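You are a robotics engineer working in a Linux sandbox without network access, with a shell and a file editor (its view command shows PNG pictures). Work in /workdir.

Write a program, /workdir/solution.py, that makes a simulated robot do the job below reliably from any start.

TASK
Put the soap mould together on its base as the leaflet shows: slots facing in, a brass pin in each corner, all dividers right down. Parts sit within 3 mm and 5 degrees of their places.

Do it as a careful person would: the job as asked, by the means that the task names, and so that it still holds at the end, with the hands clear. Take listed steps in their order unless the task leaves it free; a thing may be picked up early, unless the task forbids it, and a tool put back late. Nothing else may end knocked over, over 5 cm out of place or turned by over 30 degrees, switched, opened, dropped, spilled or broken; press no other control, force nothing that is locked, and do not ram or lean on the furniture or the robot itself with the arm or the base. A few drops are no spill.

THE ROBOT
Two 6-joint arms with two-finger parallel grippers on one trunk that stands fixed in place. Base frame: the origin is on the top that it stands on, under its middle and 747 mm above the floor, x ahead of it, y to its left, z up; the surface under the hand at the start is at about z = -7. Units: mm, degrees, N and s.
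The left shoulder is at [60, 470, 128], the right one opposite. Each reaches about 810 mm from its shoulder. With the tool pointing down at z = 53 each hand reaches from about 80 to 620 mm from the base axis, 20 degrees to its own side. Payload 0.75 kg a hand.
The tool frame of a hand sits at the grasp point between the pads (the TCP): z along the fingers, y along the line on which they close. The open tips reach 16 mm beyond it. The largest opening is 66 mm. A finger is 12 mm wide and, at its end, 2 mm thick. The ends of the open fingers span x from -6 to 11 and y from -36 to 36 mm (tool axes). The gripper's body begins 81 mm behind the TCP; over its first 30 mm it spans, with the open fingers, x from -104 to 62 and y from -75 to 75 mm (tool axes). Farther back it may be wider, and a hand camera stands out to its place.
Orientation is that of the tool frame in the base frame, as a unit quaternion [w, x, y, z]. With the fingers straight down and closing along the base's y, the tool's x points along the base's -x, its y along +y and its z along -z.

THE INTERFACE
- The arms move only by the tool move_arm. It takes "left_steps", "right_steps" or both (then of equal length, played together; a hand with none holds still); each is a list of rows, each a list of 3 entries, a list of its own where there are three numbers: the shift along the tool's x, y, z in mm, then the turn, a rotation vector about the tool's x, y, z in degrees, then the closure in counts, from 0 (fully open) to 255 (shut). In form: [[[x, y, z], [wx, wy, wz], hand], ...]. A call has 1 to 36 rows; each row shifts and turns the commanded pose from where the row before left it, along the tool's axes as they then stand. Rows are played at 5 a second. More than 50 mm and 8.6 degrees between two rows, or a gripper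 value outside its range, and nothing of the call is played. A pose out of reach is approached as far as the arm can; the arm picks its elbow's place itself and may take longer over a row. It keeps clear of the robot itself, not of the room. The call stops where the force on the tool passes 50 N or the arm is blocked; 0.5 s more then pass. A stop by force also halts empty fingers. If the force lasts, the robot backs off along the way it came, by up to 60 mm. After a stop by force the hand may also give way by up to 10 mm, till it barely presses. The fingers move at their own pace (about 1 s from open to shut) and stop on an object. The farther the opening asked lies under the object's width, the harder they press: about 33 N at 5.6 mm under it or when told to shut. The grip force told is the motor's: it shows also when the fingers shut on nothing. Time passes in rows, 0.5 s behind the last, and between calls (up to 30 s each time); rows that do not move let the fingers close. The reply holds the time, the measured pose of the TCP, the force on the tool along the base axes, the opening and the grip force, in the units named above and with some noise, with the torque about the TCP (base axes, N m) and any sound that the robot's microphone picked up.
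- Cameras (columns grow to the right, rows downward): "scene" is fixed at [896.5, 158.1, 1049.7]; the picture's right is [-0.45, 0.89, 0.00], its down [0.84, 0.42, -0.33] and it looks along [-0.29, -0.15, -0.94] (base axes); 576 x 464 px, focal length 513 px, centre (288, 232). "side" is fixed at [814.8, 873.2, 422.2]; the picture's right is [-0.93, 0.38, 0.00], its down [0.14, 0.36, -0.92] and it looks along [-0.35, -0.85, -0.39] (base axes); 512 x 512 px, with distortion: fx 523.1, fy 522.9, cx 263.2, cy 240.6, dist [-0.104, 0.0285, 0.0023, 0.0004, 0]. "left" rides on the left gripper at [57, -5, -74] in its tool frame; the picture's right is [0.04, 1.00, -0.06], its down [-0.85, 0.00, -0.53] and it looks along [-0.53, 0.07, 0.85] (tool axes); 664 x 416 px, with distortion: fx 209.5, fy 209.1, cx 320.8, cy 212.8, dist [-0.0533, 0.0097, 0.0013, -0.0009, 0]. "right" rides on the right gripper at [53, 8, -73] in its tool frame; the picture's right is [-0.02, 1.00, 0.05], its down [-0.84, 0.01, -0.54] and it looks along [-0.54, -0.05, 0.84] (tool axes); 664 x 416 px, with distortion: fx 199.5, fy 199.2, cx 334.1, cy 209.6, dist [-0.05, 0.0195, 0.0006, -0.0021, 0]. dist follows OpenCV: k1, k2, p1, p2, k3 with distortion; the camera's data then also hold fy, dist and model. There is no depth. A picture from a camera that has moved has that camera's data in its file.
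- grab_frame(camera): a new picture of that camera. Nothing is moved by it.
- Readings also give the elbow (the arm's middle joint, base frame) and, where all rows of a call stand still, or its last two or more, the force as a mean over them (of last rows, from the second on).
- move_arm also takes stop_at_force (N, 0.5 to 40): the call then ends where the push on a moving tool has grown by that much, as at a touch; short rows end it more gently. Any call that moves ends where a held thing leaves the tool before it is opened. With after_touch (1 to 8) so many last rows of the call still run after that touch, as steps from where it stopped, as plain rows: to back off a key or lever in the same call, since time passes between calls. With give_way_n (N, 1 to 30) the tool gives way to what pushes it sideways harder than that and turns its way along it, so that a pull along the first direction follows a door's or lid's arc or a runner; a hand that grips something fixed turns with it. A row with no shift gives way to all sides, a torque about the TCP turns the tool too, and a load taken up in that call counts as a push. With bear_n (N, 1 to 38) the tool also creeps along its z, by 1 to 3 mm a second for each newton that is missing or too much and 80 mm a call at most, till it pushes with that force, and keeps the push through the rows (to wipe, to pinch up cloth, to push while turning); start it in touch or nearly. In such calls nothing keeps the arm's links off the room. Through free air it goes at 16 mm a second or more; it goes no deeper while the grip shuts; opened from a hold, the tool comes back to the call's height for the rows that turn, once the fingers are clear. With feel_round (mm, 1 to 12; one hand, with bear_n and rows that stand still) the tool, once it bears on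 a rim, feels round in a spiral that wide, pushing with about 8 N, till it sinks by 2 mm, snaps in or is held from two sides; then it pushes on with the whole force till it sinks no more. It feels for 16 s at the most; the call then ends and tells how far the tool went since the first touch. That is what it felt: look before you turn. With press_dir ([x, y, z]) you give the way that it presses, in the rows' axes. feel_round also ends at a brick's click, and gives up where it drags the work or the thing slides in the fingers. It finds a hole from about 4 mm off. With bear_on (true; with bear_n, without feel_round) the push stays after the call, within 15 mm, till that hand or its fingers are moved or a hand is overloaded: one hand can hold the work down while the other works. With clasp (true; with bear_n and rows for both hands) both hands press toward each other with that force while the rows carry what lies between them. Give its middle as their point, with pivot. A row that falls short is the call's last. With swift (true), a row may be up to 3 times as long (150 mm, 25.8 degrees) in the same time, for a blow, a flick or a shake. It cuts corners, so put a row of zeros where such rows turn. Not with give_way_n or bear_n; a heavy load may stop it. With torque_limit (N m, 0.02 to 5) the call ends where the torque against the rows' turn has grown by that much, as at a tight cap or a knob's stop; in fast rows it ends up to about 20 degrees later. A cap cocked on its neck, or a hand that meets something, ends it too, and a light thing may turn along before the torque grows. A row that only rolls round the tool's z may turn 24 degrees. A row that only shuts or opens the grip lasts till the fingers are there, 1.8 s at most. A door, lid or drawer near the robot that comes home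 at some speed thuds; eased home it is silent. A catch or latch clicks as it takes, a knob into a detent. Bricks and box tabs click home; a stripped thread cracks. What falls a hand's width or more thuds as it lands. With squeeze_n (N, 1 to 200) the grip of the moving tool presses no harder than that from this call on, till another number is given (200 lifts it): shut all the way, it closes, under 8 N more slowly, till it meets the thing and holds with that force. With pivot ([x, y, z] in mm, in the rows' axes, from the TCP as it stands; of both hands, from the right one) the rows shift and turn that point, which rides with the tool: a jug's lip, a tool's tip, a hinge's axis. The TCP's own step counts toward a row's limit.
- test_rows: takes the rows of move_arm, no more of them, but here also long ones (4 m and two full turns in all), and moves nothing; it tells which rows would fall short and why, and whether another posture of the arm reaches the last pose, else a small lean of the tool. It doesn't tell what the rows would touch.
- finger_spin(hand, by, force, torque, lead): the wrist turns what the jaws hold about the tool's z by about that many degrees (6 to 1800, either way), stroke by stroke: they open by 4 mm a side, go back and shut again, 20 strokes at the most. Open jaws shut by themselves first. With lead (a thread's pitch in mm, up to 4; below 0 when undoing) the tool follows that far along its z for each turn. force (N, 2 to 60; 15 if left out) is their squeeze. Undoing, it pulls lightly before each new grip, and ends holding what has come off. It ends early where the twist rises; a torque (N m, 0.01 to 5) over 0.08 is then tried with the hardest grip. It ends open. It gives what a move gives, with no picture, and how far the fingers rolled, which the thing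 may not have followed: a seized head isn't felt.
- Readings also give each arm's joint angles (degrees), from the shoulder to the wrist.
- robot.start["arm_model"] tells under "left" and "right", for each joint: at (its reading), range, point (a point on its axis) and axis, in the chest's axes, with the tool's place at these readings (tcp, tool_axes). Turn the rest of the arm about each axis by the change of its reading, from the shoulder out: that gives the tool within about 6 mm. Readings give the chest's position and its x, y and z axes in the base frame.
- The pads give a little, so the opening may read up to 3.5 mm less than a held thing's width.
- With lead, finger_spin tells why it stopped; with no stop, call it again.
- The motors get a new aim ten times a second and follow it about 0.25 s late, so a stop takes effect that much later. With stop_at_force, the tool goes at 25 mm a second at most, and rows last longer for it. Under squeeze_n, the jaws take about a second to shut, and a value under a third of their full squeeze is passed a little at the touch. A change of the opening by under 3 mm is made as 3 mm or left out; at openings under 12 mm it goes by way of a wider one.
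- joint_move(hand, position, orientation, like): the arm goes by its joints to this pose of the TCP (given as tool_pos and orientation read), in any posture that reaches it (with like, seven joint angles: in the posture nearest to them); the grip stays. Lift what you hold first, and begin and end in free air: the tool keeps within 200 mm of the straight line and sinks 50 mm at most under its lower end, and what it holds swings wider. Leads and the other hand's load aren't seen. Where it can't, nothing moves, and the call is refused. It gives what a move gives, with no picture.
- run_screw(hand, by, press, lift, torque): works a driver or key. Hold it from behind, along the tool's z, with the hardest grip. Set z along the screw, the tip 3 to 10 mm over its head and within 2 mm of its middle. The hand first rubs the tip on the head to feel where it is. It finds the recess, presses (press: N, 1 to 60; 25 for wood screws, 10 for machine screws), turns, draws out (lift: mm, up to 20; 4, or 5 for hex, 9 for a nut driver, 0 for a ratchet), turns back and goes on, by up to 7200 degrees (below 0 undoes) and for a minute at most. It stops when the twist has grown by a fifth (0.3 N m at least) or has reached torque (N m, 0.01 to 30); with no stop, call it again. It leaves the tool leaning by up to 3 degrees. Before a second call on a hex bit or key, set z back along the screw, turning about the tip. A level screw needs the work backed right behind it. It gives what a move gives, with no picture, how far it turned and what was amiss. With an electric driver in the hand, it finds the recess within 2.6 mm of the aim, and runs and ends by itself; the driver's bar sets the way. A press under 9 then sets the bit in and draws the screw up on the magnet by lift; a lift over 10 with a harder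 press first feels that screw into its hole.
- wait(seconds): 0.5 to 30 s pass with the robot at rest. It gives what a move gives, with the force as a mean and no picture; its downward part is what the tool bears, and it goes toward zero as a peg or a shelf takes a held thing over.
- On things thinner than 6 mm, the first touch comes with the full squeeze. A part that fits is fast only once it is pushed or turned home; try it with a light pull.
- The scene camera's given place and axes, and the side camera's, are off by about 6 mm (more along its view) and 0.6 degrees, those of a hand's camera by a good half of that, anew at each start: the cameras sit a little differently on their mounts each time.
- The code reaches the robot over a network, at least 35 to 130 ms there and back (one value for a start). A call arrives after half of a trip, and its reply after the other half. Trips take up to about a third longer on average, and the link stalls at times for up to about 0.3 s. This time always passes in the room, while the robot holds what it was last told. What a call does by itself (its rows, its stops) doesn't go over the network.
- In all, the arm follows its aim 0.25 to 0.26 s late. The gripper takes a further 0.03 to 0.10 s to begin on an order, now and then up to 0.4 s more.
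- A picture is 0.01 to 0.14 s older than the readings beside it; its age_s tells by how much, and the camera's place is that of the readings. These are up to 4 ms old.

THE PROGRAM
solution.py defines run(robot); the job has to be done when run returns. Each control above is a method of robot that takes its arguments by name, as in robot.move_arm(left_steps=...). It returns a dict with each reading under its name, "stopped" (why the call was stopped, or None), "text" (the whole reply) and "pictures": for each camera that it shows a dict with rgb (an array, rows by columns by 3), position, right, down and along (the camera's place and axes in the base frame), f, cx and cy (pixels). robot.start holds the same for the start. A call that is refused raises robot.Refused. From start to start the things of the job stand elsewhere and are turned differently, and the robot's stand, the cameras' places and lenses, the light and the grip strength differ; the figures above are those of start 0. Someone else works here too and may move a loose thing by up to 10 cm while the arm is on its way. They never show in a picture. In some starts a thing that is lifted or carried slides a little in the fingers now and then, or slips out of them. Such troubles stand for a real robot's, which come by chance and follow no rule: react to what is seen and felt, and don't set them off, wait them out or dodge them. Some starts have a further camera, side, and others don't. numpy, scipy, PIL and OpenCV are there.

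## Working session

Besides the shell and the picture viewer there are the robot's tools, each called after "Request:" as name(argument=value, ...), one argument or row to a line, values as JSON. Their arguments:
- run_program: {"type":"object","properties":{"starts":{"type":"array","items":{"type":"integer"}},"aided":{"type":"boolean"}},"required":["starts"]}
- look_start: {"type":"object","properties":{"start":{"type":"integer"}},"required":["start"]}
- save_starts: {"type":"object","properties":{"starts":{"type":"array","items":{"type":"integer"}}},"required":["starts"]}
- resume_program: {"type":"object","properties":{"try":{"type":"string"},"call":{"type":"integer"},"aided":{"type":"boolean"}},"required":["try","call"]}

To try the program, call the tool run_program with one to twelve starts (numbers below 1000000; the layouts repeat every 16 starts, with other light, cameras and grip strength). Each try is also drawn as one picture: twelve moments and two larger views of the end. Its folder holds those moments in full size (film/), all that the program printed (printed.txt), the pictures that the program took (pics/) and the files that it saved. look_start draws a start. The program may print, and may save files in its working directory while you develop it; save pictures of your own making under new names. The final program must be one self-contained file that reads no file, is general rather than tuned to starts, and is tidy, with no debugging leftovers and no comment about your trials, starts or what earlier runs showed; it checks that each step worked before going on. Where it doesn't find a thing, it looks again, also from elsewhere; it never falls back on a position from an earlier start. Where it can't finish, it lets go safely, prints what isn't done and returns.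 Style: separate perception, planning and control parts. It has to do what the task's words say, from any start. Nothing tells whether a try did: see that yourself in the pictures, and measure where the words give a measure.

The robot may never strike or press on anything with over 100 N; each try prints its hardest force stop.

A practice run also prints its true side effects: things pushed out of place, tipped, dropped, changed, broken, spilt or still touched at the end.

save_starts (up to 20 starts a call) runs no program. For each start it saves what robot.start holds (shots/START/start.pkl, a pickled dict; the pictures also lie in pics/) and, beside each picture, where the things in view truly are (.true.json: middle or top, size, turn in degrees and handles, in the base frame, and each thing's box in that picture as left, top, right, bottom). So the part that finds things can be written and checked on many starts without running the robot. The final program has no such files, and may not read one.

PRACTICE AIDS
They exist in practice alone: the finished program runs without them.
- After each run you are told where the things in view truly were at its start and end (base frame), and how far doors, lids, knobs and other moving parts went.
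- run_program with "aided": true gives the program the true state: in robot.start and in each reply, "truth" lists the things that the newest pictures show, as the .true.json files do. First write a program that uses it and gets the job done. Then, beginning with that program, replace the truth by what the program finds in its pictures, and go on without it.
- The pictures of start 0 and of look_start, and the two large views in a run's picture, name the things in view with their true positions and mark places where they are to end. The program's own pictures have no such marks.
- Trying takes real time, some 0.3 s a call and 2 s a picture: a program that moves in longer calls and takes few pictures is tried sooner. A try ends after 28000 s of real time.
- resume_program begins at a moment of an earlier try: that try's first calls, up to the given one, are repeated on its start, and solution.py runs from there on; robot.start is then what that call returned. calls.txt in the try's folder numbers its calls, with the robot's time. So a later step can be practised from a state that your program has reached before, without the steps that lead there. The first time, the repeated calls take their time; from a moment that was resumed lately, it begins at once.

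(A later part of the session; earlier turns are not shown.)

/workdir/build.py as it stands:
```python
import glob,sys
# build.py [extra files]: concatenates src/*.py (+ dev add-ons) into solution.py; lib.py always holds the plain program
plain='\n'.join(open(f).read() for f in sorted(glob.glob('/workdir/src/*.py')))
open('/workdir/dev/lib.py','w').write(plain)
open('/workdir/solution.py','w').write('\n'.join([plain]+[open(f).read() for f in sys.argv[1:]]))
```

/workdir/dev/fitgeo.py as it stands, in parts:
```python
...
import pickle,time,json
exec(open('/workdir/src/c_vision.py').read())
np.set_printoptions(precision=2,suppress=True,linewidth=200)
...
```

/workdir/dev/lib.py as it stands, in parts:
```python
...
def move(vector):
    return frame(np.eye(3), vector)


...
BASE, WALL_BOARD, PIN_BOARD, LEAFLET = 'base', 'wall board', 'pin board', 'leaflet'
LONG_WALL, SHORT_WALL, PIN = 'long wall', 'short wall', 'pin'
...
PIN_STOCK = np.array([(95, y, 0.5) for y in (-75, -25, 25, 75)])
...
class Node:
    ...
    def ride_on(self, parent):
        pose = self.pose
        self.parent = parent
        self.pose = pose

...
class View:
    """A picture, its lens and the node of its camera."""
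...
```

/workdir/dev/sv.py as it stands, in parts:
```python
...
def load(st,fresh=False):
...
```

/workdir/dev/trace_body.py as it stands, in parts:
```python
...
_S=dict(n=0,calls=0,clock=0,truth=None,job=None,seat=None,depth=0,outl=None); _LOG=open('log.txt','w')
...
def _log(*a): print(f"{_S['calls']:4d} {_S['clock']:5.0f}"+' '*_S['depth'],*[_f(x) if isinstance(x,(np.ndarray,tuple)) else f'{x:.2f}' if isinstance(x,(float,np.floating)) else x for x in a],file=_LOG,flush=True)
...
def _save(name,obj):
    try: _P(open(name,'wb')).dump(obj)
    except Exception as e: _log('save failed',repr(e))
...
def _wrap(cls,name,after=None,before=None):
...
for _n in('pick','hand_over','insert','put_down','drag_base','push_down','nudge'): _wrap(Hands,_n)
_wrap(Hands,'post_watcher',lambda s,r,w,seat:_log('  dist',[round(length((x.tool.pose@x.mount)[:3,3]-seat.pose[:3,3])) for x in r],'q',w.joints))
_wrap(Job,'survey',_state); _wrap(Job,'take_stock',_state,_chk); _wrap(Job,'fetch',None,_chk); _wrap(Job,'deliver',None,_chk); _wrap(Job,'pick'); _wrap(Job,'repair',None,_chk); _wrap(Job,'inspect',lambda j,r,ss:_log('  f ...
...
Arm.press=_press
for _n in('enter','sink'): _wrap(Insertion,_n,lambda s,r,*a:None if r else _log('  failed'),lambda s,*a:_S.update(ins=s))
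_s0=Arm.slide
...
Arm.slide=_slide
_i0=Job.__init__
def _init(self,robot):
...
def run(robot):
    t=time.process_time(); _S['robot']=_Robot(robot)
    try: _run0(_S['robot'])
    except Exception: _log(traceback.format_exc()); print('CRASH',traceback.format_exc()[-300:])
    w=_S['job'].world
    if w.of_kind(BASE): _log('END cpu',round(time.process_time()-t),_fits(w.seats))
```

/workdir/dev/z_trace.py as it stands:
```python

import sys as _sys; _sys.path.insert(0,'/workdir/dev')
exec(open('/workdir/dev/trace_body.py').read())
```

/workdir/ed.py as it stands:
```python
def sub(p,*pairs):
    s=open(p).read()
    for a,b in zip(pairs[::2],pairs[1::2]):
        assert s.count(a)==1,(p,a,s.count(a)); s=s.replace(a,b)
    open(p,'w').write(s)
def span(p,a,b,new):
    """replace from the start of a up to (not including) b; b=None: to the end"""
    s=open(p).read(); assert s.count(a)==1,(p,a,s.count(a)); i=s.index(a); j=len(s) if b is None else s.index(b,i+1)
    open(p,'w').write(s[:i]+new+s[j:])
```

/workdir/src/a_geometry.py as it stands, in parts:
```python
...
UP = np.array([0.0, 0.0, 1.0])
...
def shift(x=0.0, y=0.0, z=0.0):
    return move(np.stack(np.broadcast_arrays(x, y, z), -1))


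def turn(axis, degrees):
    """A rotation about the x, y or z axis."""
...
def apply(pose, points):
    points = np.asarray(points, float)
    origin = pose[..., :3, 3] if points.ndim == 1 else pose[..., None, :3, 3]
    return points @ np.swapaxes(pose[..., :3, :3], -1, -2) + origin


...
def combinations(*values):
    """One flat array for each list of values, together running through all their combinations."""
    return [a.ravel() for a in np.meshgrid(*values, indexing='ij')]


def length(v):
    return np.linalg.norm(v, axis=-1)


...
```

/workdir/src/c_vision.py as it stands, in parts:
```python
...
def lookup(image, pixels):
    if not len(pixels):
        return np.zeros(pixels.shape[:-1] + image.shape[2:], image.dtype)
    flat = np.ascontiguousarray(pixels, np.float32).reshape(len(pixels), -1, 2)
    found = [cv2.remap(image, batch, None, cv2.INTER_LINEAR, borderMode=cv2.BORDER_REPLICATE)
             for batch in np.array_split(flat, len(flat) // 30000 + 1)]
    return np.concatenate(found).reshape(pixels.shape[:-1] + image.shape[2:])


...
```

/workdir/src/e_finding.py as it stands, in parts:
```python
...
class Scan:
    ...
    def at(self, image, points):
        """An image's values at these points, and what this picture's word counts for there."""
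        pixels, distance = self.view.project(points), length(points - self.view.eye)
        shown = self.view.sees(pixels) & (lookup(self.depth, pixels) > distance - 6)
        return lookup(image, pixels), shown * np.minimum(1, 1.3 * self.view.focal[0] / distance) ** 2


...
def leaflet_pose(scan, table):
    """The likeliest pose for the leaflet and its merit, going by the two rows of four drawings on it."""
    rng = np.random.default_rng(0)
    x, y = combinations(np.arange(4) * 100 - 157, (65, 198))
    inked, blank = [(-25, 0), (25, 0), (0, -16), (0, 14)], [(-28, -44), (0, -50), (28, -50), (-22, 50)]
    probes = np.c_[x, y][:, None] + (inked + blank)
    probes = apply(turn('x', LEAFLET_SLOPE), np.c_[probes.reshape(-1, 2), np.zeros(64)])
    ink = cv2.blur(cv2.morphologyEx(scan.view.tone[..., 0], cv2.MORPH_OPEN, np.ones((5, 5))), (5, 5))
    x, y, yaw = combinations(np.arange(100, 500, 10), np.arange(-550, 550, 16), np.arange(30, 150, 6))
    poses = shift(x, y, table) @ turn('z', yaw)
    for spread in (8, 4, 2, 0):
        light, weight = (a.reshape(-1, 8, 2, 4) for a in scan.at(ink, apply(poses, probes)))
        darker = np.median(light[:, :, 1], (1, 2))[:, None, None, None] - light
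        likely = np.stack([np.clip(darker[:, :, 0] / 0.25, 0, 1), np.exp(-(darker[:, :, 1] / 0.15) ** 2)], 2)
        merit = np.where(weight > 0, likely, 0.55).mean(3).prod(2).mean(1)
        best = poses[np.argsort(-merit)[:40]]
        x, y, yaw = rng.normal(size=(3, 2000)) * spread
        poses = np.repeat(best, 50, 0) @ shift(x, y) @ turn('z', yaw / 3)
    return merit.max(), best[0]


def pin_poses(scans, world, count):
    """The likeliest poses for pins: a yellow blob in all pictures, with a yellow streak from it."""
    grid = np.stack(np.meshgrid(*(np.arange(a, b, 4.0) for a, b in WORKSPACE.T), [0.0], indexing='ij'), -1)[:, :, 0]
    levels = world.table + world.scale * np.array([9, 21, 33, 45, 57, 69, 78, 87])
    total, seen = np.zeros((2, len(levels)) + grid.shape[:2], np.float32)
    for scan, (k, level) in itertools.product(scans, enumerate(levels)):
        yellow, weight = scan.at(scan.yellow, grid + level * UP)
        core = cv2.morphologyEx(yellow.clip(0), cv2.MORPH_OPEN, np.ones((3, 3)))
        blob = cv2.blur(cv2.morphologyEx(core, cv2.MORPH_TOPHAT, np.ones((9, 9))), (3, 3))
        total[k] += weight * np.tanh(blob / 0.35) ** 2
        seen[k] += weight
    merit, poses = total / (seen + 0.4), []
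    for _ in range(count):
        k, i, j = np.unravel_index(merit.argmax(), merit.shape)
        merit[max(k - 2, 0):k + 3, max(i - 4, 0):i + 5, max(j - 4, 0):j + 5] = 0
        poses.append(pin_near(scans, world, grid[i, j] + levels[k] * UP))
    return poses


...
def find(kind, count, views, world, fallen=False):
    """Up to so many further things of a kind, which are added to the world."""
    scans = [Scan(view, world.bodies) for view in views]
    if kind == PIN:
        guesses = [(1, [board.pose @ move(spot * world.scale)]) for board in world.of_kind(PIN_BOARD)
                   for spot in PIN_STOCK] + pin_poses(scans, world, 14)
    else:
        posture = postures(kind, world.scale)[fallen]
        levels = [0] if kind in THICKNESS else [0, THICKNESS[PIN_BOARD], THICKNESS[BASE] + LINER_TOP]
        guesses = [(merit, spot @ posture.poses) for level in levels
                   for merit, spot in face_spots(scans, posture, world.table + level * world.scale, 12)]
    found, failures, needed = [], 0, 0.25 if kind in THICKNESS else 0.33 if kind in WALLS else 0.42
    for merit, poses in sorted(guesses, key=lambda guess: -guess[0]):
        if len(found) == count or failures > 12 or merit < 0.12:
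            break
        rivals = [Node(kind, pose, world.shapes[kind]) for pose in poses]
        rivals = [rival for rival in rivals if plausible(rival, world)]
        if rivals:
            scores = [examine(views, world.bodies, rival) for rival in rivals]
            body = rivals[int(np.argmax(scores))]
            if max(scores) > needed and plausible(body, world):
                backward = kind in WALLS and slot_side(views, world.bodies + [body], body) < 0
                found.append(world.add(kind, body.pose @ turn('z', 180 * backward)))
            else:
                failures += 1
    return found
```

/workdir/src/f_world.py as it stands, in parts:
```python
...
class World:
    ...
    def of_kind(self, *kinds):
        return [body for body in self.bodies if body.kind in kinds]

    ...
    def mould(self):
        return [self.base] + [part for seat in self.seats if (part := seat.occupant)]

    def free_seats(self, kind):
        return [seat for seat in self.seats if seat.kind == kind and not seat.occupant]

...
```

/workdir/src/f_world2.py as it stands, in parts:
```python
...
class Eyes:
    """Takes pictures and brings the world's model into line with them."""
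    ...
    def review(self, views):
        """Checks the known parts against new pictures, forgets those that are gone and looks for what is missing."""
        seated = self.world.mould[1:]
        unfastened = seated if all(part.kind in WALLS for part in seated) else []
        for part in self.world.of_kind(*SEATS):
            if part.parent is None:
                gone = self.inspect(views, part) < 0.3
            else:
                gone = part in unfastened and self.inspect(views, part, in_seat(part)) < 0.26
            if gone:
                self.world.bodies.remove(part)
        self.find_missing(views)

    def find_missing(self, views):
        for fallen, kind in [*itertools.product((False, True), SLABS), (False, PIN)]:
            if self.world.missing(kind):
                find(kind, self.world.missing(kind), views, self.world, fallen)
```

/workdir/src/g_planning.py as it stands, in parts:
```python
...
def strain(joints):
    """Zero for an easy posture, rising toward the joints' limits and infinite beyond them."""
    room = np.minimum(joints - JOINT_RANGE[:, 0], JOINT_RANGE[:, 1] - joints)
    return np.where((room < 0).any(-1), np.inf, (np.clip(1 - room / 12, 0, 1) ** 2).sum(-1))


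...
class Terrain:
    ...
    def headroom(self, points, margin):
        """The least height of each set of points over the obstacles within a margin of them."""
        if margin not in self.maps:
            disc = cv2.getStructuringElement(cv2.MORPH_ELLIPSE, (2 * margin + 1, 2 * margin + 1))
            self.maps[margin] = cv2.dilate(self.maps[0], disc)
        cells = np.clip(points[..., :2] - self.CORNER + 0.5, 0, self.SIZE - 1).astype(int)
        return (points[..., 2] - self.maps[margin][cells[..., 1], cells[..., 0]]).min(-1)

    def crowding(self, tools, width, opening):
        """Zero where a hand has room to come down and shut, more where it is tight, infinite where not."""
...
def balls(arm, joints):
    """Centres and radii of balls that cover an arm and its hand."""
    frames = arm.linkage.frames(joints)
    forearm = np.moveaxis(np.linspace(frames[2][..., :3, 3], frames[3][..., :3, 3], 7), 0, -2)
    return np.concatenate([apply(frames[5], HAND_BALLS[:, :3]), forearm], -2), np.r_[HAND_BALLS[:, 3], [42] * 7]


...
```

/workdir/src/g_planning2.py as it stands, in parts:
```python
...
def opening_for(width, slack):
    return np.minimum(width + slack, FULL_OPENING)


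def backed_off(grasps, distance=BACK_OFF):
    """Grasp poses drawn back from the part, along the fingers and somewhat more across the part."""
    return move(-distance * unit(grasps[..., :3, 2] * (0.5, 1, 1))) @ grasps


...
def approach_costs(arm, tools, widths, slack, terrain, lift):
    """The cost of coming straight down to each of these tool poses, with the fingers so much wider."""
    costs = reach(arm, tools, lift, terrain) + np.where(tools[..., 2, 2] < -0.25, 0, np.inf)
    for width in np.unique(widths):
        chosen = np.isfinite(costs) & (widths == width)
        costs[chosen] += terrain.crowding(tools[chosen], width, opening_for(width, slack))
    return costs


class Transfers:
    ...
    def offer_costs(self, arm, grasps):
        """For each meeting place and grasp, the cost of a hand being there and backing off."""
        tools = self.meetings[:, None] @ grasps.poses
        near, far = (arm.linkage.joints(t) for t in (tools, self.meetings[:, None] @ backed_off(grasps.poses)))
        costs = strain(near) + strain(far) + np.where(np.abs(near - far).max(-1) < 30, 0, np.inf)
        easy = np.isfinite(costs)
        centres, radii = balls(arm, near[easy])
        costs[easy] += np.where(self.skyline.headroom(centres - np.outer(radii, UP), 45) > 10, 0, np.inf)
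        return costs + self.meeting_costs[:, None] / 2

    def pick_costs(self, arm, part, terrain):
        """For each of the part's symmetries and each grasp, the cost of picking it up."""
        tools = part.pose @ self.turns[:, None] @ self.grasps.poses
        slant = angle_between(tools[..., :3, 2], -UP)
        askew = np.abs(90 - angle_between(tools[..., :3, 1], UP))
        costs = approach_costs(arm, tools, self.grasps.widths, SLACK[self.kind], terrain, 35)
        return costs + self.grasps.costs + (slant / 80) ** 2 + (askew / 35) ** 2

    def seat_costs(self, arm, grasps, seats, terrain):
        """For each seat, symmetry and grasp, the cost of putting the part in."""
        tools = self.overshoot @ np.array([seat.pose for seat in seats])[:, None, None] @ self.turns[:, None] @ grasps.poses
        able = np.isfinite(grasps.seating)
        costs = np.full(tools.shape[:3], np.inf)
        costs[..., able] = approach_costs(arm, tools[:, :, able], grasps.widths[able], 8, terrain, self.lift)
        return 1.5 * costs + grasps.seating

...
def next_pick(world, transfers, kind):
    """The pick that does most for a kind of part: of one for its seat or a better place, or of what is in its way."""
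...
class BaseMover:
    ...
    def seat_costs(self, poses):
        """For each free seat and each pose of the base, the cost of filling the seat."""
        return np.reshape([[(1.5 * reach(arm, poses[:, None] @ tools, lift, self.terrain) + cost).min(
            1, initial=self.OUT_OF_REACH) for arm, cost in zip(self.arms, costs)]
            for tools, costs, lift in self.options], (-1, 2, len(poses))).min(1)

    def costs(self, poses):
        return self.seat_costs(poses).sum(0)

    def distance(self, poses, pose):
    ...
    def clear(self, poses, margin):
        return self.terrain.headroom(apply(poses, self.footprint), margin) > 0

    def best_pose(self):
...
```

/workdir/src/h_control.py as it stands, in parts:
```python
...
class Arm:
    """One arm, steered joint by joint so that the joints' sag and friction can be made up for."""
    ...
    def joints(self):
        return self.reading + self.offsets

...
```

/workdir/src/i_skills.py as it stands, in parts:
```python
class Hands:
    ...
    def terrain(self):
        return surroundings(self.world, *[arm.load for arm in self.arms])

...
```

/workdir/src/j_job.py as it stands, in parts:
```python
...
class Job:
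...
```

```bash
cd /workdir; export OMP_NUM_THREADS=1 OPENBLAS_NUM_THREADS=1; python - <<'E'
from ed import *
sub('src/f_world2.py','''        self.find_missing(views)

''','''        self.find_missing(views)
        for part in self.world.mould[1:]:
            part.ride_on(self.world.base)

''')
sub('src/e_finding.py','''        guesses = [(1, [board.pose @ move(spot * world.scale)]) for board in world.of_kind(PIN_BOARD)
                   for spot in PIN_STOCK] + pin_poses(scans, world, 14)
''','''        holes = [board.pose @ move(spot * world.scale) for board in world.of_kind(PIN_BOARD) for spot in PIN_STOCK]
        holes += [seat.pose for seat in world.free_seats(PIN) if seat.tries]
        guesses = [(1, [pose]) for pose in holes] + pin_poses(scans, world, 14)
''')
sub('dev/trace_body.py',"for _n in('enter','sink'):","_wrap(Insertion,'scrape')\nfor _n in('enter','work_down','press_home'):",
"lambda s,r,w,seat:_log(","lambda s,r,w,seat,*a:_log(",
"_i0=Job.__init__","""_f0=Arm.follow; _J=[]
def _follow(self,path,learning=.35):
    r0,w0,d0=self.reading,self.way,self.drift; _f0(self,path,learning); _J.append((self.side,_S['calls'],learning,len(path),self.load.kind if self.load else '',r0,w0,d0,np.array(path[-1])-self.offsets,self.way,self.command,self.reading))
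Arm.follow=_follow
_fm=Eyes.find_missing
def _fm2(self,views):
    pickle.dump([dict(rgb=v.raw,f=v.focal[0],fy=v.focal[1],cx=v.middle[0]+.5,cy=v.middle[1]+.5,dist=v.lens,pose=v.camera.pose,blind=np.packbits(v.blind)) for v in views],open(f"views{_S['calls']}.pkl",'wb')); _save(f"before{_S['calls']}.pkl",_S['job']); _fm(self,views)
Eyes.find_missing=_fm2
_v0=View.__init__
def _vi(self,p,c): _v0(self,p,c); self.raw=cv2.imencode('.png',np.asarray(p['rgb'],np.uint8))[1]
View.__init__=_vi
MOST_SETBACKS=4
_i0=Job.__init__""",
"    w=_S['job'].world\n","    w=_S['job'].world; pickle.dump(_J,open('joints.pkl','wb'))\n")
E
python build.py dev/z_trace.py; (python dev/t_parts.py 16 17 18 20 21 22 > v/p1.txt 2>&1 &  python dev/t_parts.py 23 25 26 28 30 > v/p2.txt 2>&1; wait); cat v/p1.txt v/p2.txt | sed 's/| lw.*| cd/| cd/'
```

```text
16 | cd [83,82,82,83] e=[2,3,3,3] 6s | pp [61,77,80,81] e=[3,4,3,2] 6s 
17 | cd [72,69,62,80] e=[4,4,4,4] 6s | pp [72,71,79,48] e=[4,4,4,4] 6s 
18 | cd [83,82,83,82] e=[3,3,3,4] 5s | pp [71,74,67,38] e=[4,5,2] 5s 
20 | cd [51,88,85,86] e=[2,1,2,3] 6s | pp [72,81,82,67] e=[3,3,4,4] 6s 
21 | cd [66,78,87,94] e=[2,2,2,2] 6s | pp [69,72,88] e=[3,3,1] 6s 
22 | cd [75,85,82,81] e=[2,1,1,2] 5s | pp [85,82,82,88] e=[1,2,2,2] 5s 
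23 | cd [69,78,89,92] e=[1,2,1,2] 6s | pp [70,78,76,75] e=[1,1,0,1] 6s 
25 | cd [71,63,74,73] e=[5,4,4,4] 7s | pp [65,71,60,78] e=[4,2,3,5] 6s 
26 | cd [83,77,72,60] e=[2,2,2,3] 4s | pp [54,68,65] e=[2,3,3] 4s 
28 | cd [70,79,82,85] e=[1,0,0,0] 6s | pp [79,78,83,79] e=[1,1,1,1] 6s 
30 | cd [71,74,79,83] e=[4,5,5,5] 6s | pp [57,63,60,65] e=[5,6,5,5] 5s 
```

```bash
cd /workdir; export OMP_NUM_THREADS=1 OPENBLAS_NUM_THREADS=1; cat v/p1.txt v/p2.txt | sed 's/| cd.*//' | grep -o 'e=\[[^]]*\]' | tr '\n' ' '; echo; timeout 500 python dev/t_dry.py 16 2>&1 | tail -4
```

```text
e=[3,3] e=[3,2] e=[3] e=[6,6] e=[6,6] e=[6] e=[6,6] e=[6,6] e=[6] e=[4,4] e=[4,4] e=[4] e=[2,1] e=[2,2] e=[1] e=[3,4] e=[3,3] e=[3] e=[1,1] e=[1,0] e=[0] e=[5,6] e=[5,4] e=[5] e=[3,3] e=[3,3] e=[3] e=[2,2] e=[2,2] e=[1] e=[4,4] e=[3,4] e=[4] 
16 7s DRAGL | lR w177 | lR HR w177 | sR w233 | sR HR w183 | pL w177 | pL w168 | pL HL w168 | pL w168 | lR w176 | cL w139 | cL w139 | cL w139 | cL w132 rows 3443 60s
```

Request:
run_program(
  starts=[16,17,18,20,21,22,24,25,26,27,28,30],
)

```text
start 16: the simulator could not run this start; take another

start 17: the simulator could not run this start; take another

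start 18: the simulator could not run this start; take another

start 20: the program did not end by itself; ended at 116 s after 44 calls; force stops 0; side effects: none; picture: runs/022_start20/film.png
truly, at the start (base frame, mm): soap mould base middle [459.0, -43.0, 12.0], turned 109.0 degrees; long mould wall middle [441.0, -492.0, 27.0], turned -12.0 degrees; short mould wall middle [482.0, -348.0, 27.0], turned -12.0 degrees; long mould wall middle [452.0, -444.0, 27.0], turned -12.0 degrees; short mould wall middle [483.0, -298.0, 27.0], turned -12.0 degrees; long divider middle [453.0, -388.0, 25.0], turned -5.0 degrees; cross divider middle [372.0, 270.0, 34.0], turned -90.0 degrees; brass corner pin middle [613.0, 166.0, 21.0], turned 91.0 degrees; cross divider middle [448.0, 238.0, 34.0], turned 81.0 degrees; brass corner pin middle [589.0, 223.0, 40.0], turned 39.0 degrees; cross divider middle [480.0, 256.0, 34.0], turned -93.0 degrees; brass corner pin middle [589.0, 277.0, 40.0], turned 87.0 degrees; cross divider middle [533.0, 249.0, 34.0], turned -86.0 degrees; brass corner pin middle [548.0, 344.0, 9.0], turned -151.0 degrees; soap mould leaflet middle [164.0, -91.0, 123.0], turned 85.0 degrees; mould wall board middle [462.0, -395.0, 4.0], turned 78.0 degrees
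truly, at the end (base frame, mm): soap mould base middle [459.0, -43.0, 12.0], turned 109.0 degrees; long mould wall middle [441.0, -492.0, 27.0], turned -12.0 degrees; short mould wall middle [482.0, -348.0, 27.0], turned -12.0 degrees; long mould wall middle [452.0, -444.0, 27.0], turned -12.0 degrees; short mould wall middle [483.0, -298.0, 27.0], turned -12.0 degrees; long divider middle [453.0, -388.0, 25.0], turned -5.0 degrees; cross divider middle [372.0, 270.0, 34.0], turned -90.0 degrees; brass corner pin middle [613.0, 166.0, 21.0], turned 91.0 degrees; cross divider middle [448.0, 238.0, 34.0], turned 81.0 degrees; brass corner pin middle [589.0, 223.0, 40.0], turned 39.0 degrees; cross divider middle [480.0, 256.0, 34.0], turned -93.0 degrees; brass corner pin middle [589.0, 277.0, 40.0], turned 87.0 degrees; cross divider middle [533.0, 249.0, 34.0], turned -86.0 degrees; brass corner pin middle [548.0, 344.0, 9.0], turned -151.0 degrees; mould wall board middle [462.0, -395.0, 4.0], turned 78.0 degrees

start 21: the simulator could not run this start; take another

start 22: the simulator could not run this start; take another

start 24: the simulator could not run this start; take another

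start 25: the simulator could not run this start; take another

start 26: the program did not end by itself; ended at 121 s after 44 calls; force stops 0; side effects: none; picture: runs/022_start26/film.png
truly, at the start (base frame, mm): soap mould base middle [500.0, -178.0, 17.0], turned -111.0 degrees; long mould wall middle [361.0, -539.0, 31.0], turned -16.0 degrees; short mould wall middle [398.0, -407.0, 31.0], turned -16.0 degrees; long mould wall middle [373.0, -495.0, 31.0], turned -16.0 degrees; short mould wall middle [410.0, -363.0, 31.0], turned -16.0 degrees; long divider middle [385.0, -451.0, 29.0], turned -16.0 degrees; cross divider middle [408.0, 113.0, 38.0], turned -87.0 degrees; brass corner pin middle [614.0, 39.0, 43.0], turned 91.0 degrees; cross divider middle [453.0, 120.0, 38.0], turned -84.0 degrees; brass corner pin middle [613.0, 86.0, 43.0], turned 91.0 degrees; cross divider middle [497.0, 117.0, 38.0], turned -93.0 degrees; brass corner pin middle [611.0, 134.0, 43.0], turned 91.0 degrees; cross divider middle [553.0, 107.0, 38.0], turned 91.0 degrees; brass corner pin middle [566.0, 139.0, 37.0], turned -18.0 degrees; soap mould leaflet middle [180.0, -60.0, 131.0], turned 75.0 degrees; mould wall board middle [385.0, -451.0, 10.0], turned 74.0 degrees
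truly, at the end (base frame, mm): soap mould base middle [500.0, -178.0, 17.0], turned -111.0 degrees; long mould wall middle [361.0, -539.0, 31.0], turned -16.0 degrees; short mould wall middle [398.0, -407.0, 31.0], turned -16.0 degrees; long mould wall middle [373.0, -495.0, 31.0], turned -16.0 degrees; short mould wall middle [410.0, -363.0, 31.0], turned -16.0 degrees; long divider middle [385.0, -451.0, 29.0], turned -16.0 degrees; cross divider middle [408.0, 113.0, 38.0], turned -87.0 degrees; brass corner pin middle [614.0, 39.0, 43.0], turned 91.0 degrees; cross divider middle [453.0, 120.0, 38.0], turned -84.0 degrees; brass corner pin middle [613.0, 86.0, 43.0], turned 91.0 degrees; cross divider middle [497.0, 117.0, 38.0], turned -93.0 degrees; brass corner pin middle [611.0, 134.0, 43.0], turned 91.0 degrees; cross divider middle [553.0, 107.0, 38.0], turned 91.0 degrees; brass corner pin middle [566.0, 139.0, 37.0], turned -18.0 degrees; mould wall board middle [385.0, -451.0, 10.0], turned 74.0 degrees

start 27: the simulator could not run this start; take another

start 28: the simulator could not run this start; take another

start 30: the simulator could not run this start; take another
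```

```bash
cd /workdir; ls runs | grep 022; df -h /workdir /tmp | tail -2; free -m; cat /sys/fs/cgroup/memory.max /sys/fs/cgroup/memory.events /sys/fs/cgroup/memory.peak 2>/dev/null; du -sh runs; for s in 20 26; do ls -la runs/022_start$s | head; cat runs/022_start$s/printed.txt runs/022_start$s/log.txt; done
```

```text
022_start16
022_start17
022_start18
022_start20
022_start21
022_start22
022_start24
022_start25
022_start26
022_start27
022_start28
022_start30
/dev/vda        252G  5.4G   76G   7% /
/dev/vda        252G  5.4G   76G   7% /
               total        used        free      shared  buff/cache   available
Mem:            3984         331        3705          13         144        3653
Swap:              0           0           0
3.5G	runs
total 10928
drwxr-xr-x  4 agent agent    4096 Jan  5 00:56 .
drwxr-xr-x 75 agent agent    4096 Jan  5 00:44 ..
-rw-r--r--  1 agent agent    5298 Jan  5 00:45 before44.pkl
-rw-r--r--  1 agent agent     873 Jan  1  1970 calls.txt
drwxr-xr-x  2 agent agent    4096 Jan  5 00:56 film
-rw-r--r--  1 agent agent 1523147 Jan  1  1970 film.png
-rw-r--r--  1 agent agent      72 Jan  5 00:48 log.txt
-rw-r--r--  1 agent agent  577241 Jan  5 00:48 o001.jpg
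drwxr-xr-x  2 agent agent    4096 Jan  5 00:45 pics
   0     0 SURVEY
  44   115  FIND_MISSING 
  44   115  o001 missing []
total 1624
drwxr-xr-x  4 agent agent    4096 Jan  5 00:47 .
drwxr-xr-x 75 agent agent    4096 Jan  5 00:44 ..
-rw-r--r--  1 agent agent     873 Jan  1  1970 calls.txt
drwxr-xr-x  2 agent agent    4096 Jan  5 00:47 film
-rw-r--r--  1 agent agent 1493473 Jan  1  1970 film.png
-rw-r--r--  1 agent agent      18 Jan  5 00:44 log.txt
drwxr-xr-x  2 agent agent    4096 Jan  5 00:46 pics
-rw-r--r--  1 agent agent       0 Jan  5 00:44 printed.txt
-rw-r--r--  1 agent agent  140132 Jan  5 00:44 solution.py
   0     0 SURVEY
```

```bash
cd /workdir; export OMP_NUM_THREADS=1 OPENBLAS_NUM_THREADS=1
python - <<'E'
from ed import *
span('src/e_finding.py','''    x, y, yaw = combinations(np.arange(100, 500, 10)''','def pin_poses','''
    def drawn(poses):
        light, weight = (a.reshape(-1, 8, 2, 4) for a in scan.at(ink, apply(poses, probes)))
        darker = np.median(light[:, :, 1], (1, 2))[:, None, None, None] - light
        likely = np.stack([np.clip(darker[:, :, 0] / 0.25, 0, 1), np.exp(-(darker[:, :, 1] / 0.15) ** 2)], 2)
        return np.where(weight > 0, likely, 0.55).mean(3).prod(2).mean(1)

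    x, y, yaw = combinations(np.arange(100, 500, 10), np.arange(-550, 550, 16), np.arange(30, 150, 6))
    trials = shift(x, y, table) @ turn('z', yaw)
    for spread in (8, 4, 2, 0):
        merit = in_batches(drawn, trials, 2000)
        best = trials[np.argsort(-merit)[:40]]
        x, y, yaw = rng.normal(size=(3, 2000)) * spread
        trials = np.repeat(best, 50, 0) @ shift(x, y) @ turn('z', yaw / 3)
    return merit.max(), best[0]


''')
sub('src/a_geometry.py','def length(v):','''def in_batches(function, items, size):
    """A function's results for many items, worked out in portions to spare the memory."""
    return np.concatenate([function(batch) for batch in np.array_split(items, max(1, -(-len(items) // size)))])


def length(v):''')
sub('src/c_vision.py','''    found = [cv2.remap(image, batch, None, cv2.INTER_LINEAR, borderMode=cv2.BORDER_REPLICATE)
             for batch in np.array_split(flat, len(flat) // 30000 + 1)]
    return np.concatenate(found).reshape(pixels.shape[:-1] + image.shape[2:])
''','''    sample = partial(cv2.remap, image, map2=None, interpolation=cv2.INTER_LINEAR, borderMode=cv2.BORDER_REPLICATE)
    return in_batches(sample, flat, 30000).reshape(pixels.shape[:-1] + image.shape[2:])
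''')
span('src/g_planning2.py','''        tools = self.meetings[:, None] @ grasps.poses
''','    def pick_costs','''        def at(meetings):
            near, far = (arm.linkage.joints(meetings[:, None] @ g) for g in (grasps.poses, backed_off(grasps.poses)))
            costs = strain(near) + strain(far) + np.where(np.abs(near - far).max(-1) < 30, 0, np.inf)
            easy = np.isfinite(costs)
            centres, radii = balls(arm, near[easy])
            costs[easy] += np.where(self.skyline.headroom(centres - np.outer(radii, UP), 45) > 10, 0, np.inf)
            return costs

        return in_batches(at, self.meetings, 100) + self.meeting_costs[:, None] / 2

''')
sub('src/g_planning2.py','''        return self.seat_costs(poses).sum(0)
''','''        return in_batches(lambda batch: self.seat_costs(batch).sum(0), poses, 40)
''')
E
python build.py dev/z_trace.py; python dev/t_mem.py; /usr/bin/time -f %MkB python dev/t_dry.py 20 2>&1 | tail -2
```

```text
import peak 91 now 91 0
load peak 241 now 226 1
leaflet peak 253 now 230 1
long wall peak 325 now 239 12
short wall peak 326 now 240 22
pin peak 326 now 243 27
long divider peak 326 now 237 36
cross divider peak 326 now 232 41
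T long wall peak 326 now 253 42
T short wall peak 326 now 272 43
T pin peak 326 now 307 45
T long divider peak 326 now 312 47
T cross divider peak 326 now 321 47
mover peak 464 now 373 57
drag peak 540 now 388 58
bash: line 418: /usr/bin/time: No such file or directory
```

```bash
cd /workdir; export OMP_NUM_THREADS=1 OPENBLAS_NUM_THREADS=1; python - <<'E'
from ed import *
sub('src/g_planning2.py','''        return self.terrain.headroom(apply(poses, self.footprint), margin) > 0
''','''        return in_batches(lambda batch: self.terrain.headroom(apply(batch, self.footprint), margin) > 0, poses, 200)
''','''        costs[chosen] += terrain.crowding(tools[chosen], width, opening_for(width, slack))
''','''        crowding = partial(terrain.crowding, width=width, opening=opening_for(width, slack))
        costs[chosen] += in_batches(crowding, tools[chosen], 200)
''')
E
python build.py dev/z_trace.py; sed -i 's/^T={}/T={}; del fv,hv/' dev/t_mem.py; cat >> dev/t_mem.py <<'E'
next_pick(w,T,PIN); m('pick')
E
python dev/t_mem.py | tail -5
```

```text
T long divider peak 325 now 228 49
T cross divider peak 325 now 228 50
mover peak 325 now 251 61
drag peak 325 now 280 61
pick peak 325 now 280 64
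```

Request:
run_program(
  starts=[16,17,18,20,21,22,25,26],
)

```text
start 16: the program ran to its end; ended at 1267 s after 729 calls; force stops 0; side effects: none; picture: runs/023_start16/film.png
truly, at the start (base frame, mm): soap mould base middle [542.0, -18.0, 15.0], turned 31.0 degrees; long mould wall middle [552.0, -437.0, 31.0], turned 19.0 degrees; short mould wall middle [503.0, -290.0, 31.0], turned 19.0 degrees; long mould wall middle [535.0, -388.0, 31.0], turned 19.0 degrees; short mould wall middle [486.0, -242.0, 31.0], turned 19.0 degrees; long divider middle [519.0, -339.0, 28.0], turned 19.0 degrees; cross divider middle [324.0, 297.0, 38.0], turned -87.0 degrees; brass corner pin middle [618.0, 240.0, 0.0], turned 53.0 degrees; cross divider middle [390.0, 293.0, 38.0], turned -86.0 degrees; brass corner pin middle [553.0, 277.0, 44.0], turned 94.0 degrees; cross divider middle [438.0, 297.0, 38.0], turned -86.0 degrees; brass corner pin middle [549.0, 331.0, 44.0], turned 94.0 degrees; cross divider middle [487.0, 300.0, 38.0], turned -86.0 degrees; brass corner pin middle [518.0, 413.0, 0.0], turned -63.0 degrees; soap mould leaflet middle [203.0, -33.0, 126.0], turned 104.0 degrees; divider board middle [449.0, 297.0, 15.0], turned 94.0 degrees
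truly, at the end (base frame, mm): soap mould base middle [501.0, -2.0, 15.0], turned 47.0 degrees; long mould wall middle [559.0, -57.0, 53.0], turned 47.0 degrees; short mould wall middle [412.0, -97.0, 53.0], turned -43.0 degrees; long mould wall middle [443.0, 53.0, 53.0], turned -133.0 degrees; short mould wall middle [590.0, 93.0, 53.0], turned 137.0 degrees; long divider middle [501.0, -2.0, 56.0], turned 47.0 degrees; cross divider middle [484.0, -20.0, 66.0], turned -43.0 degrees; brass corner pin middle [470.0, -152.0, 56.0], turned 120.0 degrees; cross divider middle [517.0, 15.0, 66.0], turned 137.0 degrees; brass corner pin middle [354.0, -42.0, 56.0], turned -61.0 degrees; cross divider middle [451.0, -55.0, 66.0], turned -43.0 degrees; brass corner pin middle [531.0, 147.0, 56.0], turned -73.0 degrees; cross divider middle [550.0, 52.0, 66.0], turned -43.0 degrees; brass corner pin middle [647.0, 38.0, 56.0], turned 1.0 degrees; mould wall board middle [519.0, -339.0, 7.0], turned 109.0 degrees; divider board middle [449.0, 297.0, 15.0], turned 94.0 degrees
The mould is assembled.

start 17: the program ran to its end; ended at 1396 s after 864 calls; force stops 0; side effects: none; picture: runs/023_start17/film.png
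truly, at the start (base frame, mm): soap mould base middle [540.0, 11.0, 18.0], turned 99.0 degrees; long mould wall middle [548.0, -380.0, 32.0], turned 18.0 degrees; short mould wall middle [506.0, -248.0, 32.0], turned 18.0 degrees; long mould wall middle [534.0, -336.0, 32.0], turned 18.0 degrees; short mould wall middle [492.0, -204.0, 32.0], turned 18.0 degrees; long divider middle [520.0, -292.0, 30.0], turned 18.0 degrees; cross divider middle [373.0, 298.0, 38.0], turned -67.0 degrees; brass corner pin middle [638.0, 259.0, 4.0], turned -103.0 degrees; cross divider middle [416.0, 300.0, 38.0], turned -87.0 degrees; brass corner pin middle [561.0, 284.0, 44.0], turned 93.0 degrees; cross divider middle [459.0, 303.0, 38.0], turned -87.0 degrees; brass corner pin middle [559.0, 332.0, 44.0], turned 93.0 degrees; cross divider middle [502.0, 305.0, 38.0], turned -87.0 degrees; brass corner pin middle [543.0, 435.0, 4.0], turned -32.0 degrees; soap mould leaflet middle [208.0, -8.0, 131.0], turned 79.0 degrees; divider board middle [469.0, 303.0, 18.0], turned 93.0 degrees
truly, at the end (base frame, mm): soap mould base middle [505.0, 21.0, 18.0], turned 78.0 degrees; long mould wall middle [587.0, 4.0, 46.0], turned 79.0 degrees; short mould wall middle [480.0, -92.0, 52.0], turned -12.0 degrees; long mould wall middle [435.0, 37.0, 52.0], turned -102.0 degrees; short mould wall middle [539.0, 178.0, 38.0], turned 114.0 degrees; long divider middle [520.0, -292.0, 30.0], turned 18.0 degrees; cross divider middle [373.0, 298.0, 38.0], turned -67.0 degrees; brass corner pin middle [638.0, 259.0, 4.0], turned -103.0 degrees; cross divider middle [416.0, 300.0, 38.0], turned -87.0 degrees; brass corner pin middle [213.0, 309.0, 4.0], turned 128.0 degrees; cross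 divider middle [459.0, 303.0, 38.0], turned -87.0 degrees; brass corner pin middle [514.0, 242.0, 21.0], turned 111.0 degrees; cross divider middle [502.0, 308.0, 38.0], turned -88.0 degrees; brass corner pin middle [543.0, 435.0, 4.0], turned -32.0 degrees; divider board middle [469.0, 303.0, 18.0], turned 93.0 degrees
Giving up: the pin does not go in.
Not done: a pin is not in its place; a pin is not in its place; a pin is not in its place; a long divider is not in its place; a cross divider is not in its place; a cross divider is not in its place; a cross divider is not in its place; a cross divider is not in its place

start 18: the program ran to its end; ended at 1640 s after 859 calls; force stops 0; side effects: none; picture: runs/023_start18/film.png
truly, at the start (base frame, mm): soap mould base middle [494.0, -83.0, 21.0], turned -103.0 degrees; long mould wall middle [441.0, -486.0, 37.0], turned -12.0 degrees; short mould wall middle [474.0, -335.0, 37.0], turned -12.0 degrees; long mould wall middle [452.0, -436.0, 37.0], turned -12.0 degrees; short mould wall middle [485.0, -285.0, 37.0], turned -12.0 degrees; long divider middle [463.0, -386.0, 34.0], turned -12.0 degrees; cross divider middle [432.0, 252.0, 44.0], turned -105.0 degrees; brass corner pin middle [566.0, 112.0, 16.0], turned 134.0 degrees; cross divider middle [466.0, 254.0, 44.0], turned -102.0 degrees; brass corner pin middle [625.0, 172.0, 50.0], turned 75.0 degrees; cross divider middle [525.0, 226.0, 44.0], turned -105.0 degrees; brass corner pin middle [618.0, 235.0, 19.0], turned -13.0 degrees; cross divider middle [578.0, 215.0, 44.0], turned -112.0 degrees; brass corner pin middle [626.0, 301.0, 16.0], turned 160.0 degrees; soap mould leaflet middle [182.0, 5.0, 132.0],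 turned 71.0 degrees; mould wall board middle [463.0, -386.0, 13.0], turned 78.0 degrees
truly, at the end (base frame, mm): soap mould base middle [481.0, -77.0, 21.0], turned -107.0 degrees; long mould wall middle [405.0, -54.0, 59.0], turned -107.0 degrees; short mould wall middle [520.0, 47.0, 59.0], turned 163.0 degrees; long mould wall middle [557.0, -101.0, 59.0], turned 73.0 degrees; short mould wall middle [443.0, -201.0, 59.0], turned -17.0 degrees; long divider middle [481.0, -78.0, 62.0], turned 73.0 degrees; cross divider middle [503.0, -8.0, 72.0], turned -17.0 degrees; brass corner pin middle [367.0, -177.0, 62.0], turned -15.0 degrees; cross divider middle [474.0, -100.0, 72.0], turned 163.0 degrees; brass corner pin middle [444.0, 70.0, 62.0], turned 34.0 degrees; cross divider middle [460.0, -147.0, 72.0], turned 163.0 degrees; brass corner pin middle [519.0, -224.0, 62.0], turned 148.0 degrees; cross divider middle [488.0, -55.0, 72.0], turned 163.0 degrees; brass corner pin middle [595.0, 23.0, 62.0], turned 39.0 degrees; mould wall board middle [463.0, -386.0, 13.0], turned 78.0 degrees
The mould is assembled.

start 20: the program ran to its end; ended at 1279 s after 706 calls; force stops 0; side effects: none; picture: runs/023_start20/film.png
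truly, at the start (base frame, mm): soap mould base middle [459.0, -43.0, 12.0], turned 109.0 degrees; long mould wall middle [441.0, -492.0, 27.0], turned -12.0 degrees; short mould wall middle [482.0, -348.0, 27.0], turned -12.0 degrees; long mould wall middle [452.0, -444.0, 27.0], turned -12.0 degrees; short mould wall middle [483.0, -298.0, 27.0], turned -12.0 degrees; long divider middle [453.0, -388.0, 25.0], turned -5.0 degrees; cross divider middle [372.0, 270.0, 34.0], turned -90.0 degrees; brass corner pin middle [613.0, 166.0, 21.0], turned 91.0 degrees; cross divider middle [448.0, 238.0, 34.0], turned 81.0 degrees; brass corner pin middle [589.0, 223.0, 40.0], turned 39.0 degrees; cross divider middle [480.0, 256.0, 34.0], turned -93.0 degrees; brass corner pin middle [589.0, 277.0, 40.0], turned 87.0 degrees; cross divider middle [533.0, 249.0, 34.0], turned -86.0 degrees; brass corner pin middle [548.0, 344.0, 9.0], turned -151.0 degrees; soap mould leaflet middle [164.0, -91.0, 123.0], turned 85.0 degrees; mould wall board middle [462.0, -395.0, 4.0], turned 78.0 degrees
truly, at the end (base frame, mm): soap mould base middle [439.0, -14.0, 12.0], turned 90.0 degrees; long mould wall middle [516.0, -14.0, 49.0], turned 90.0 degrees; short mould wall middle [440.0, 112.0, 49.0], turned 180.0 degrees; long mould wall middle [362.0, -13.0, 49.0], turned -90.0 degrees; short mould wall middle [439.0, -140.0, 49.0], turned 0.0 degrees; long divider middle [439.0, -14.0, 52.0], turned 90.0 degrees; cross divider middle [439.0, 10.0, 61.0], turned 0.0 degrees; brass corner pin middle [362.0, -139.0, 52.0], turned 162.0 degrees; cross divider middle [439.0, -38.0, 61.0], turned 180.0 degrees; brass corner pin middle [517.0, 112.0, 52.0], turned 21.0 degrees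; cross divider middle [439.0, 56.0, 61.0], turned 180.0 degrees; brass corner pin middle [363.0, 112.0, 52.0], turned -11.0 degrees; cross divider middle [439.0, -85.0, 61.0], turned 180.0 degrees; brass corner pin middle [516.0, -140.0, 52.0], turned -21.0 degrees; mould wall board middle [462.0, -395.0, 4.0], turned 78.0 degrees
The mould is assembled.

start 21: the program ran to its end; ended at 1949 s after 1009 calls; force stops 0; side effects: none; picture: runs/023_start21/film.png
truly, at the start (base frame, mm): soap mould base middle [487.0, 46.0, 15.0], turned 7.0 degrees; long mould wall middle [471.0, -345.0, 30.0], turned 11.0 degrees; short mould wall middle [445.0, -207.0, 30.0], turned 11.0 degrees; long mould wall middle [462.0, -299.0, 30.0], turned 11.0 degrees; short mould wall middle [436.0, -161.0, 30.0], turned 11.0 degrees; long divider middle [454.0, -253.0, 28.0], turned 11.0 degrees; cross divider middle [376.0, 343.0, 37.0], turned 83.0 degrees; brass corner pin middle [537.0, 214.0, 10.0], turned 47.0 degrees; cross divider middle [436.0, 332.0, 37.0], turned 65.0 degrees; brass corner pin middle [572.0, 280.0, 42.0], turned 83.0 degrees; cross divider middle [485.0, 314.0, 37.0], turned -96.0 degrees; brass corner pin middle [555.0, 328.0, 14.0], turned -10.0 degrees; cross divider middle [517.0, 312.0, 37.0], turned -97.0 degrees; brass corner pin middle [564.0, 394.0, 24.0], turned -126.0 degrees; soap mould leaflet middle [177.0, -1.0, 129.0], turned 90.0 degrees; divider board middle [483.0, 316.0, 15.0], turned 83.0 degrees
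truly, at the end (base frame, mm): soap mould base middle [516.0, 22.0, 15.0], turned 19.0 degrees; long mould wall middle [492.0, 91.0, 51.0], turned -161.0 degrees; short mould wall middle [404.0, -16.0, 51.0], turned -71.0 degrees; long mould wall middle [540.0, -47.0, 51.0], turned 19.0 degrees; short mould wall middle [628.0, 61.0, 51.0], turned 109.0 degrees; long divider middle [516.0, 22.0, 53.0], turned 19.0 degrees; cross divider middle [538.0, 29.0, 62.0], turned -71.0 degrees; brass corner pin middle [652.0, -8.0, 53.0], turned -101.0 degrees; cross divider middle [579.0, 44.0, 62.0], turned -71.0 degrees; brass corner pin middle [381.0, 53.0, 53.0], turned -69.0 degrees; cross divider middle [496.0, 15.0, 62.0], turned -71.0 degrees; brass corner pin middle [428.0, -85.0, 53.0], turned 154.0 degrees; cross divider middle [454.0, 1.0, 62.0], turned -71.0 degrees; brass corner pin middle [604.0, 130.0, 53.0], turned -118.0 degrees; divider board middle [487.0, 315.0, 15.0], turned 83.0 degrees
Not done: a long divider may not sit right

start 22: the program ran to its end; ended at 3391 s after 1945 calls; force stops 0; side effects: none; picture: runs/023_start22/film.png
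truly, at the start (base frame, mm): soap mould base middle [507.0, -58.0, 13.0], turned 60.0 degrees; long mould wall middle [434.0, -461.0, 28.0], turned -13.0 degrees; short mould wall middle [467.0, -319.0, 28.0], turned 168.0 degrees; long mould wall middle [445.0, -414.0, 28.0], turned -13.0 degrees; short mould wall middle [478.0, -272.0, 28.0], turned -13.0 degrees; long divider middle [456.0, -366.0, 26.0], turned -13.0 degrees; cross divider middle [418.0, 258.0, 35.0], turned -102.0 degrees; brass corner pin middle [646.0, 104.0, 0.0], turned 126.0 degrees; cross divider middle [476.0, 246.0, 35.0], turned -100.0 degrees; brass corner pin middle [620.0, 194.0, 41.0], turned 79.0 degrees; cross divider middle [503.0, 244.0, 35.0], turned -101.0 degrees; brass corner pin middle [630.0, 243.0, 41.0], turned 79.0 degrees; cross divider middle [566.0, 229.0, 35.0], turned -101.0 degrees; brass corner pin middle [624.0, 351.0, 0.0], turned -82.0 degrees; soap mould leaflet middle [159.0, -53.0, 126.0], turned 81.0 degrees; divider board middle [531.0, 235.0, 13.0], turned 79.0 degrees
truly, at the end (base frame, mm): soap mould base middle [472.0, -54.0, 13.0], turned 46.0 degrees; long mould wall middle [418.0, -1.0, 50.0], turned -134.0 degrees; short mould wall middle [387.0, -142.0, 50.0], turned -44.0 degrees; long mould wall middle [526.0, -106.0, 50.0], turned 46.0 degrees; short mould wall middle [558.0, 34.0, 50.0], turned 136.0 degrees; long divider middle [473.0, -54.0, 52.0], turned 46.0 degrees; cross divider middle [425.0, -103.0, 61.0], turned -44.0 degrees; brass corner pin middle [441.0, -194.0, 52.0], turned 121.0 degrees; cross divider middle [520.0, -5.0, 61.0], turned 136.0 degrees; brass corner pin middle [333.0, -90.0, 52.0], turned 10.0 degrees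; cross divider middle [488.0, -38.0, 61.0], turned 136.0 degrees; brass corner pin middle [503.0, 86.0, 52.0], turned 12.0 degrees; cross divider middle [456.0, -70.0, 61.0], turned -44.0 degrees; brass corner pin middle [612.0, -18.0, 52.0], turned 116.0 degrees; mould wall board middle [456.0, -366.0, 6.0], turned 77.0 degrees
The mould is assembled.

start 25: the program ran to its end; ended at 1510 s after 849 calls; force stops 0; side effects: none; picture: runs/023_start25/film.png
truly, at the start (base frame, mm): soap mould base middle [448.0, 0.0, 15.0], turned 87.0 degrees; long mould wall middle [435.0, -391.0, 29.0], turned -7.0 degrees; short mould wall middle [442.0, -253.0, 29.0], turned -6.0 degrees; long mould wall middle [432.0, -344.0, 29.0], turned -6.0 degrees; short mould wall middle [447.0, -207.0, 29.0], turned -6.0 degrees; long divider middle [437.0, -304.0, 27.0], turned -13.0 degrees; cross divider middle [417.0, 338.0, 35.0], turned -102.0 degrees; brass corner pin middle [677.0, 233.0, 1.0], turned 139.0 degrees; cross divider middle [453.0, 326.0, 35.0], turned -114.0 degrees; brass corner pin middle [601.0, 244.0, 41.0], turned 35.0 degrees; cross divider middle [509.0, 293.0, 35.0], turned 75.0 degrees; brass corner pin middle [586.0, 280.0, 13.0], turned 157.0 degrees; cross divider middle [551.0, 282.0, 35.0], turned 75.0 degrees; brass corner pin middle [624.0, 337.0, 41.0], turned 75.0 degrees; soap mould leaflet middle [187.0, -29.0, 128.0], turned 86.0 degrees; mould wall board middle [437.0, -298.0, 8.0], turned 84.0 degrees
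truly, at the end (base frame, mm): soap mould base middle [423.0, 9.0, 15.0], turned 73.0 degrees; long mould wall middle [492.0, -11.0, 49.0], turned 73.0 degrees; short mould wall middle [457.0, 120.0, 49.0], turned 163.0 degrees; long mould wall middle [355.0, 29.0, 49.0], turned -107.0 degrees; short mould wall middle [391.0, -102.0, 49.0], turned -16.0 degrees; long divider middle [424.0, 9.0, 52.0], turned 73.0 degrees; cross divider middle [442.0, 72.0, 60.0], turned -16.0 degrees; brass corner pin middle [459.0, -122.0, 52.0], turned 6.0 degrees; cross divider middle [418.0, -12.0, 60.0], turned -17.0 degrees; brass corner pin middle [322.0, -83.0, 52.0], turned -32.0 degrees; cross divider middle [430.0, 30.0, 60.0], turned 163.0 degrees; brass corner pin middle [525.0, 100.0, 52.0], turned -157.0 degrees; cross divider middle [405.0, -54.0, 60.0], turned -16.0 degrees; brass corner pin middle [388.0, 141.0, 52.0], turned 111.0 degrees; mould wall board middle [436.0, -301.0, 8.0], turned 83.0 degrees
The mould is assembled.

start 26: the program ran to its end; ended at 1385 s after 750 calls; force stops 0; side effects: none; picture: runs/023_start26/film.png
truly, at the start (base frame, mm): soap mould base middle [500.0, -178.0, 17.0], turned -111.0 degrees; long mould wall middle [361.0, -539.0, 31.0], turned -16.0 degrees; short mould wall middle [398.0, -407.0, 31.0], turned -16.0 degrees; long mould wall middle [373.0, -495.0, 31.0], turned -16.0 degrees; short mould wall middle [410.0, -363.0, 31.0], turned -16.0 degrees; long divider middle [385.0, -451.0, 29.0], turned -16.0 degrees; cross divider middle [408.0, 113.0, 38.0], turned -87.0 degrees; brass corner pin middle [614.0, 39.0, 43.0], turned 91.0 degrees; cross divider middle [453.0, 120.0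, 38.0], turned -84.0 degrees; brass corner pin middle [613.0, 86.0, 43.0], turned 91.0 degrees; cross divider middle [497.0, 117.0, 38.0], turned -93.0 degrees; brass corner pin middle [611.0, 134.0, 43.0], turned 91.0 degrees; cross divider middle [553.0, 107.0, 38.0], turned 91.0 degrees; brass corner pin middle [566.0, 139.0, 37.0], turned -18.0 degrees; soap mould leaflet middle [180.0, -60.0, 131.0], turned 75.0 degrees; mould wall board middle [385.0, -451.0, 10.0], turned 74.0 degrees
truly, at the end (base frame, mm): soap mould base middle [500.0, -178.0, 17.0], turned -111.0 degrees; long mould wall middle [566.0, -203.0, 51.0], turned 69.0 degrees; short mould wall middle [541.0, -70.0, 51.0], turned 159.0 degrees; long mould wall middle [434.0, -152.0, 51.0], turned -111.0 degrees; short mould wall middle [459.0, -286.0, 51.0], turned -21.0 degrees; long divider middle [500.0, -178.0, 54.0], turned -111.0 degrees; cross divider middle [492.0, -198.0, 62.0], turned 159.0 degrees; brass corner pin middle [607.0, -96.0, 54.0], turned 70.0 degrees; cross divider middle [523.0, -118.0, 62.0], turned 159.0 degrees; brass corner pin middle [475.0, -45.0, 54.0], turned 41.0 degrees; cross divider middle [506.0, -158.0, 62.0], turned 159.0 degrees; brass corner pin middle [393.0, -260.0, 54.0], turned -129.0 degrees; cross divider middle [477.0, -238.0, 62.0], turned -21.0 degrees; brass corner pin middle [525.0, -311.0, 54.0], turned 21.0 degrees; mould wall board middle [386.0, -449.0, 10.0], turned 74.0 degrees
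The mould is assembled.
```

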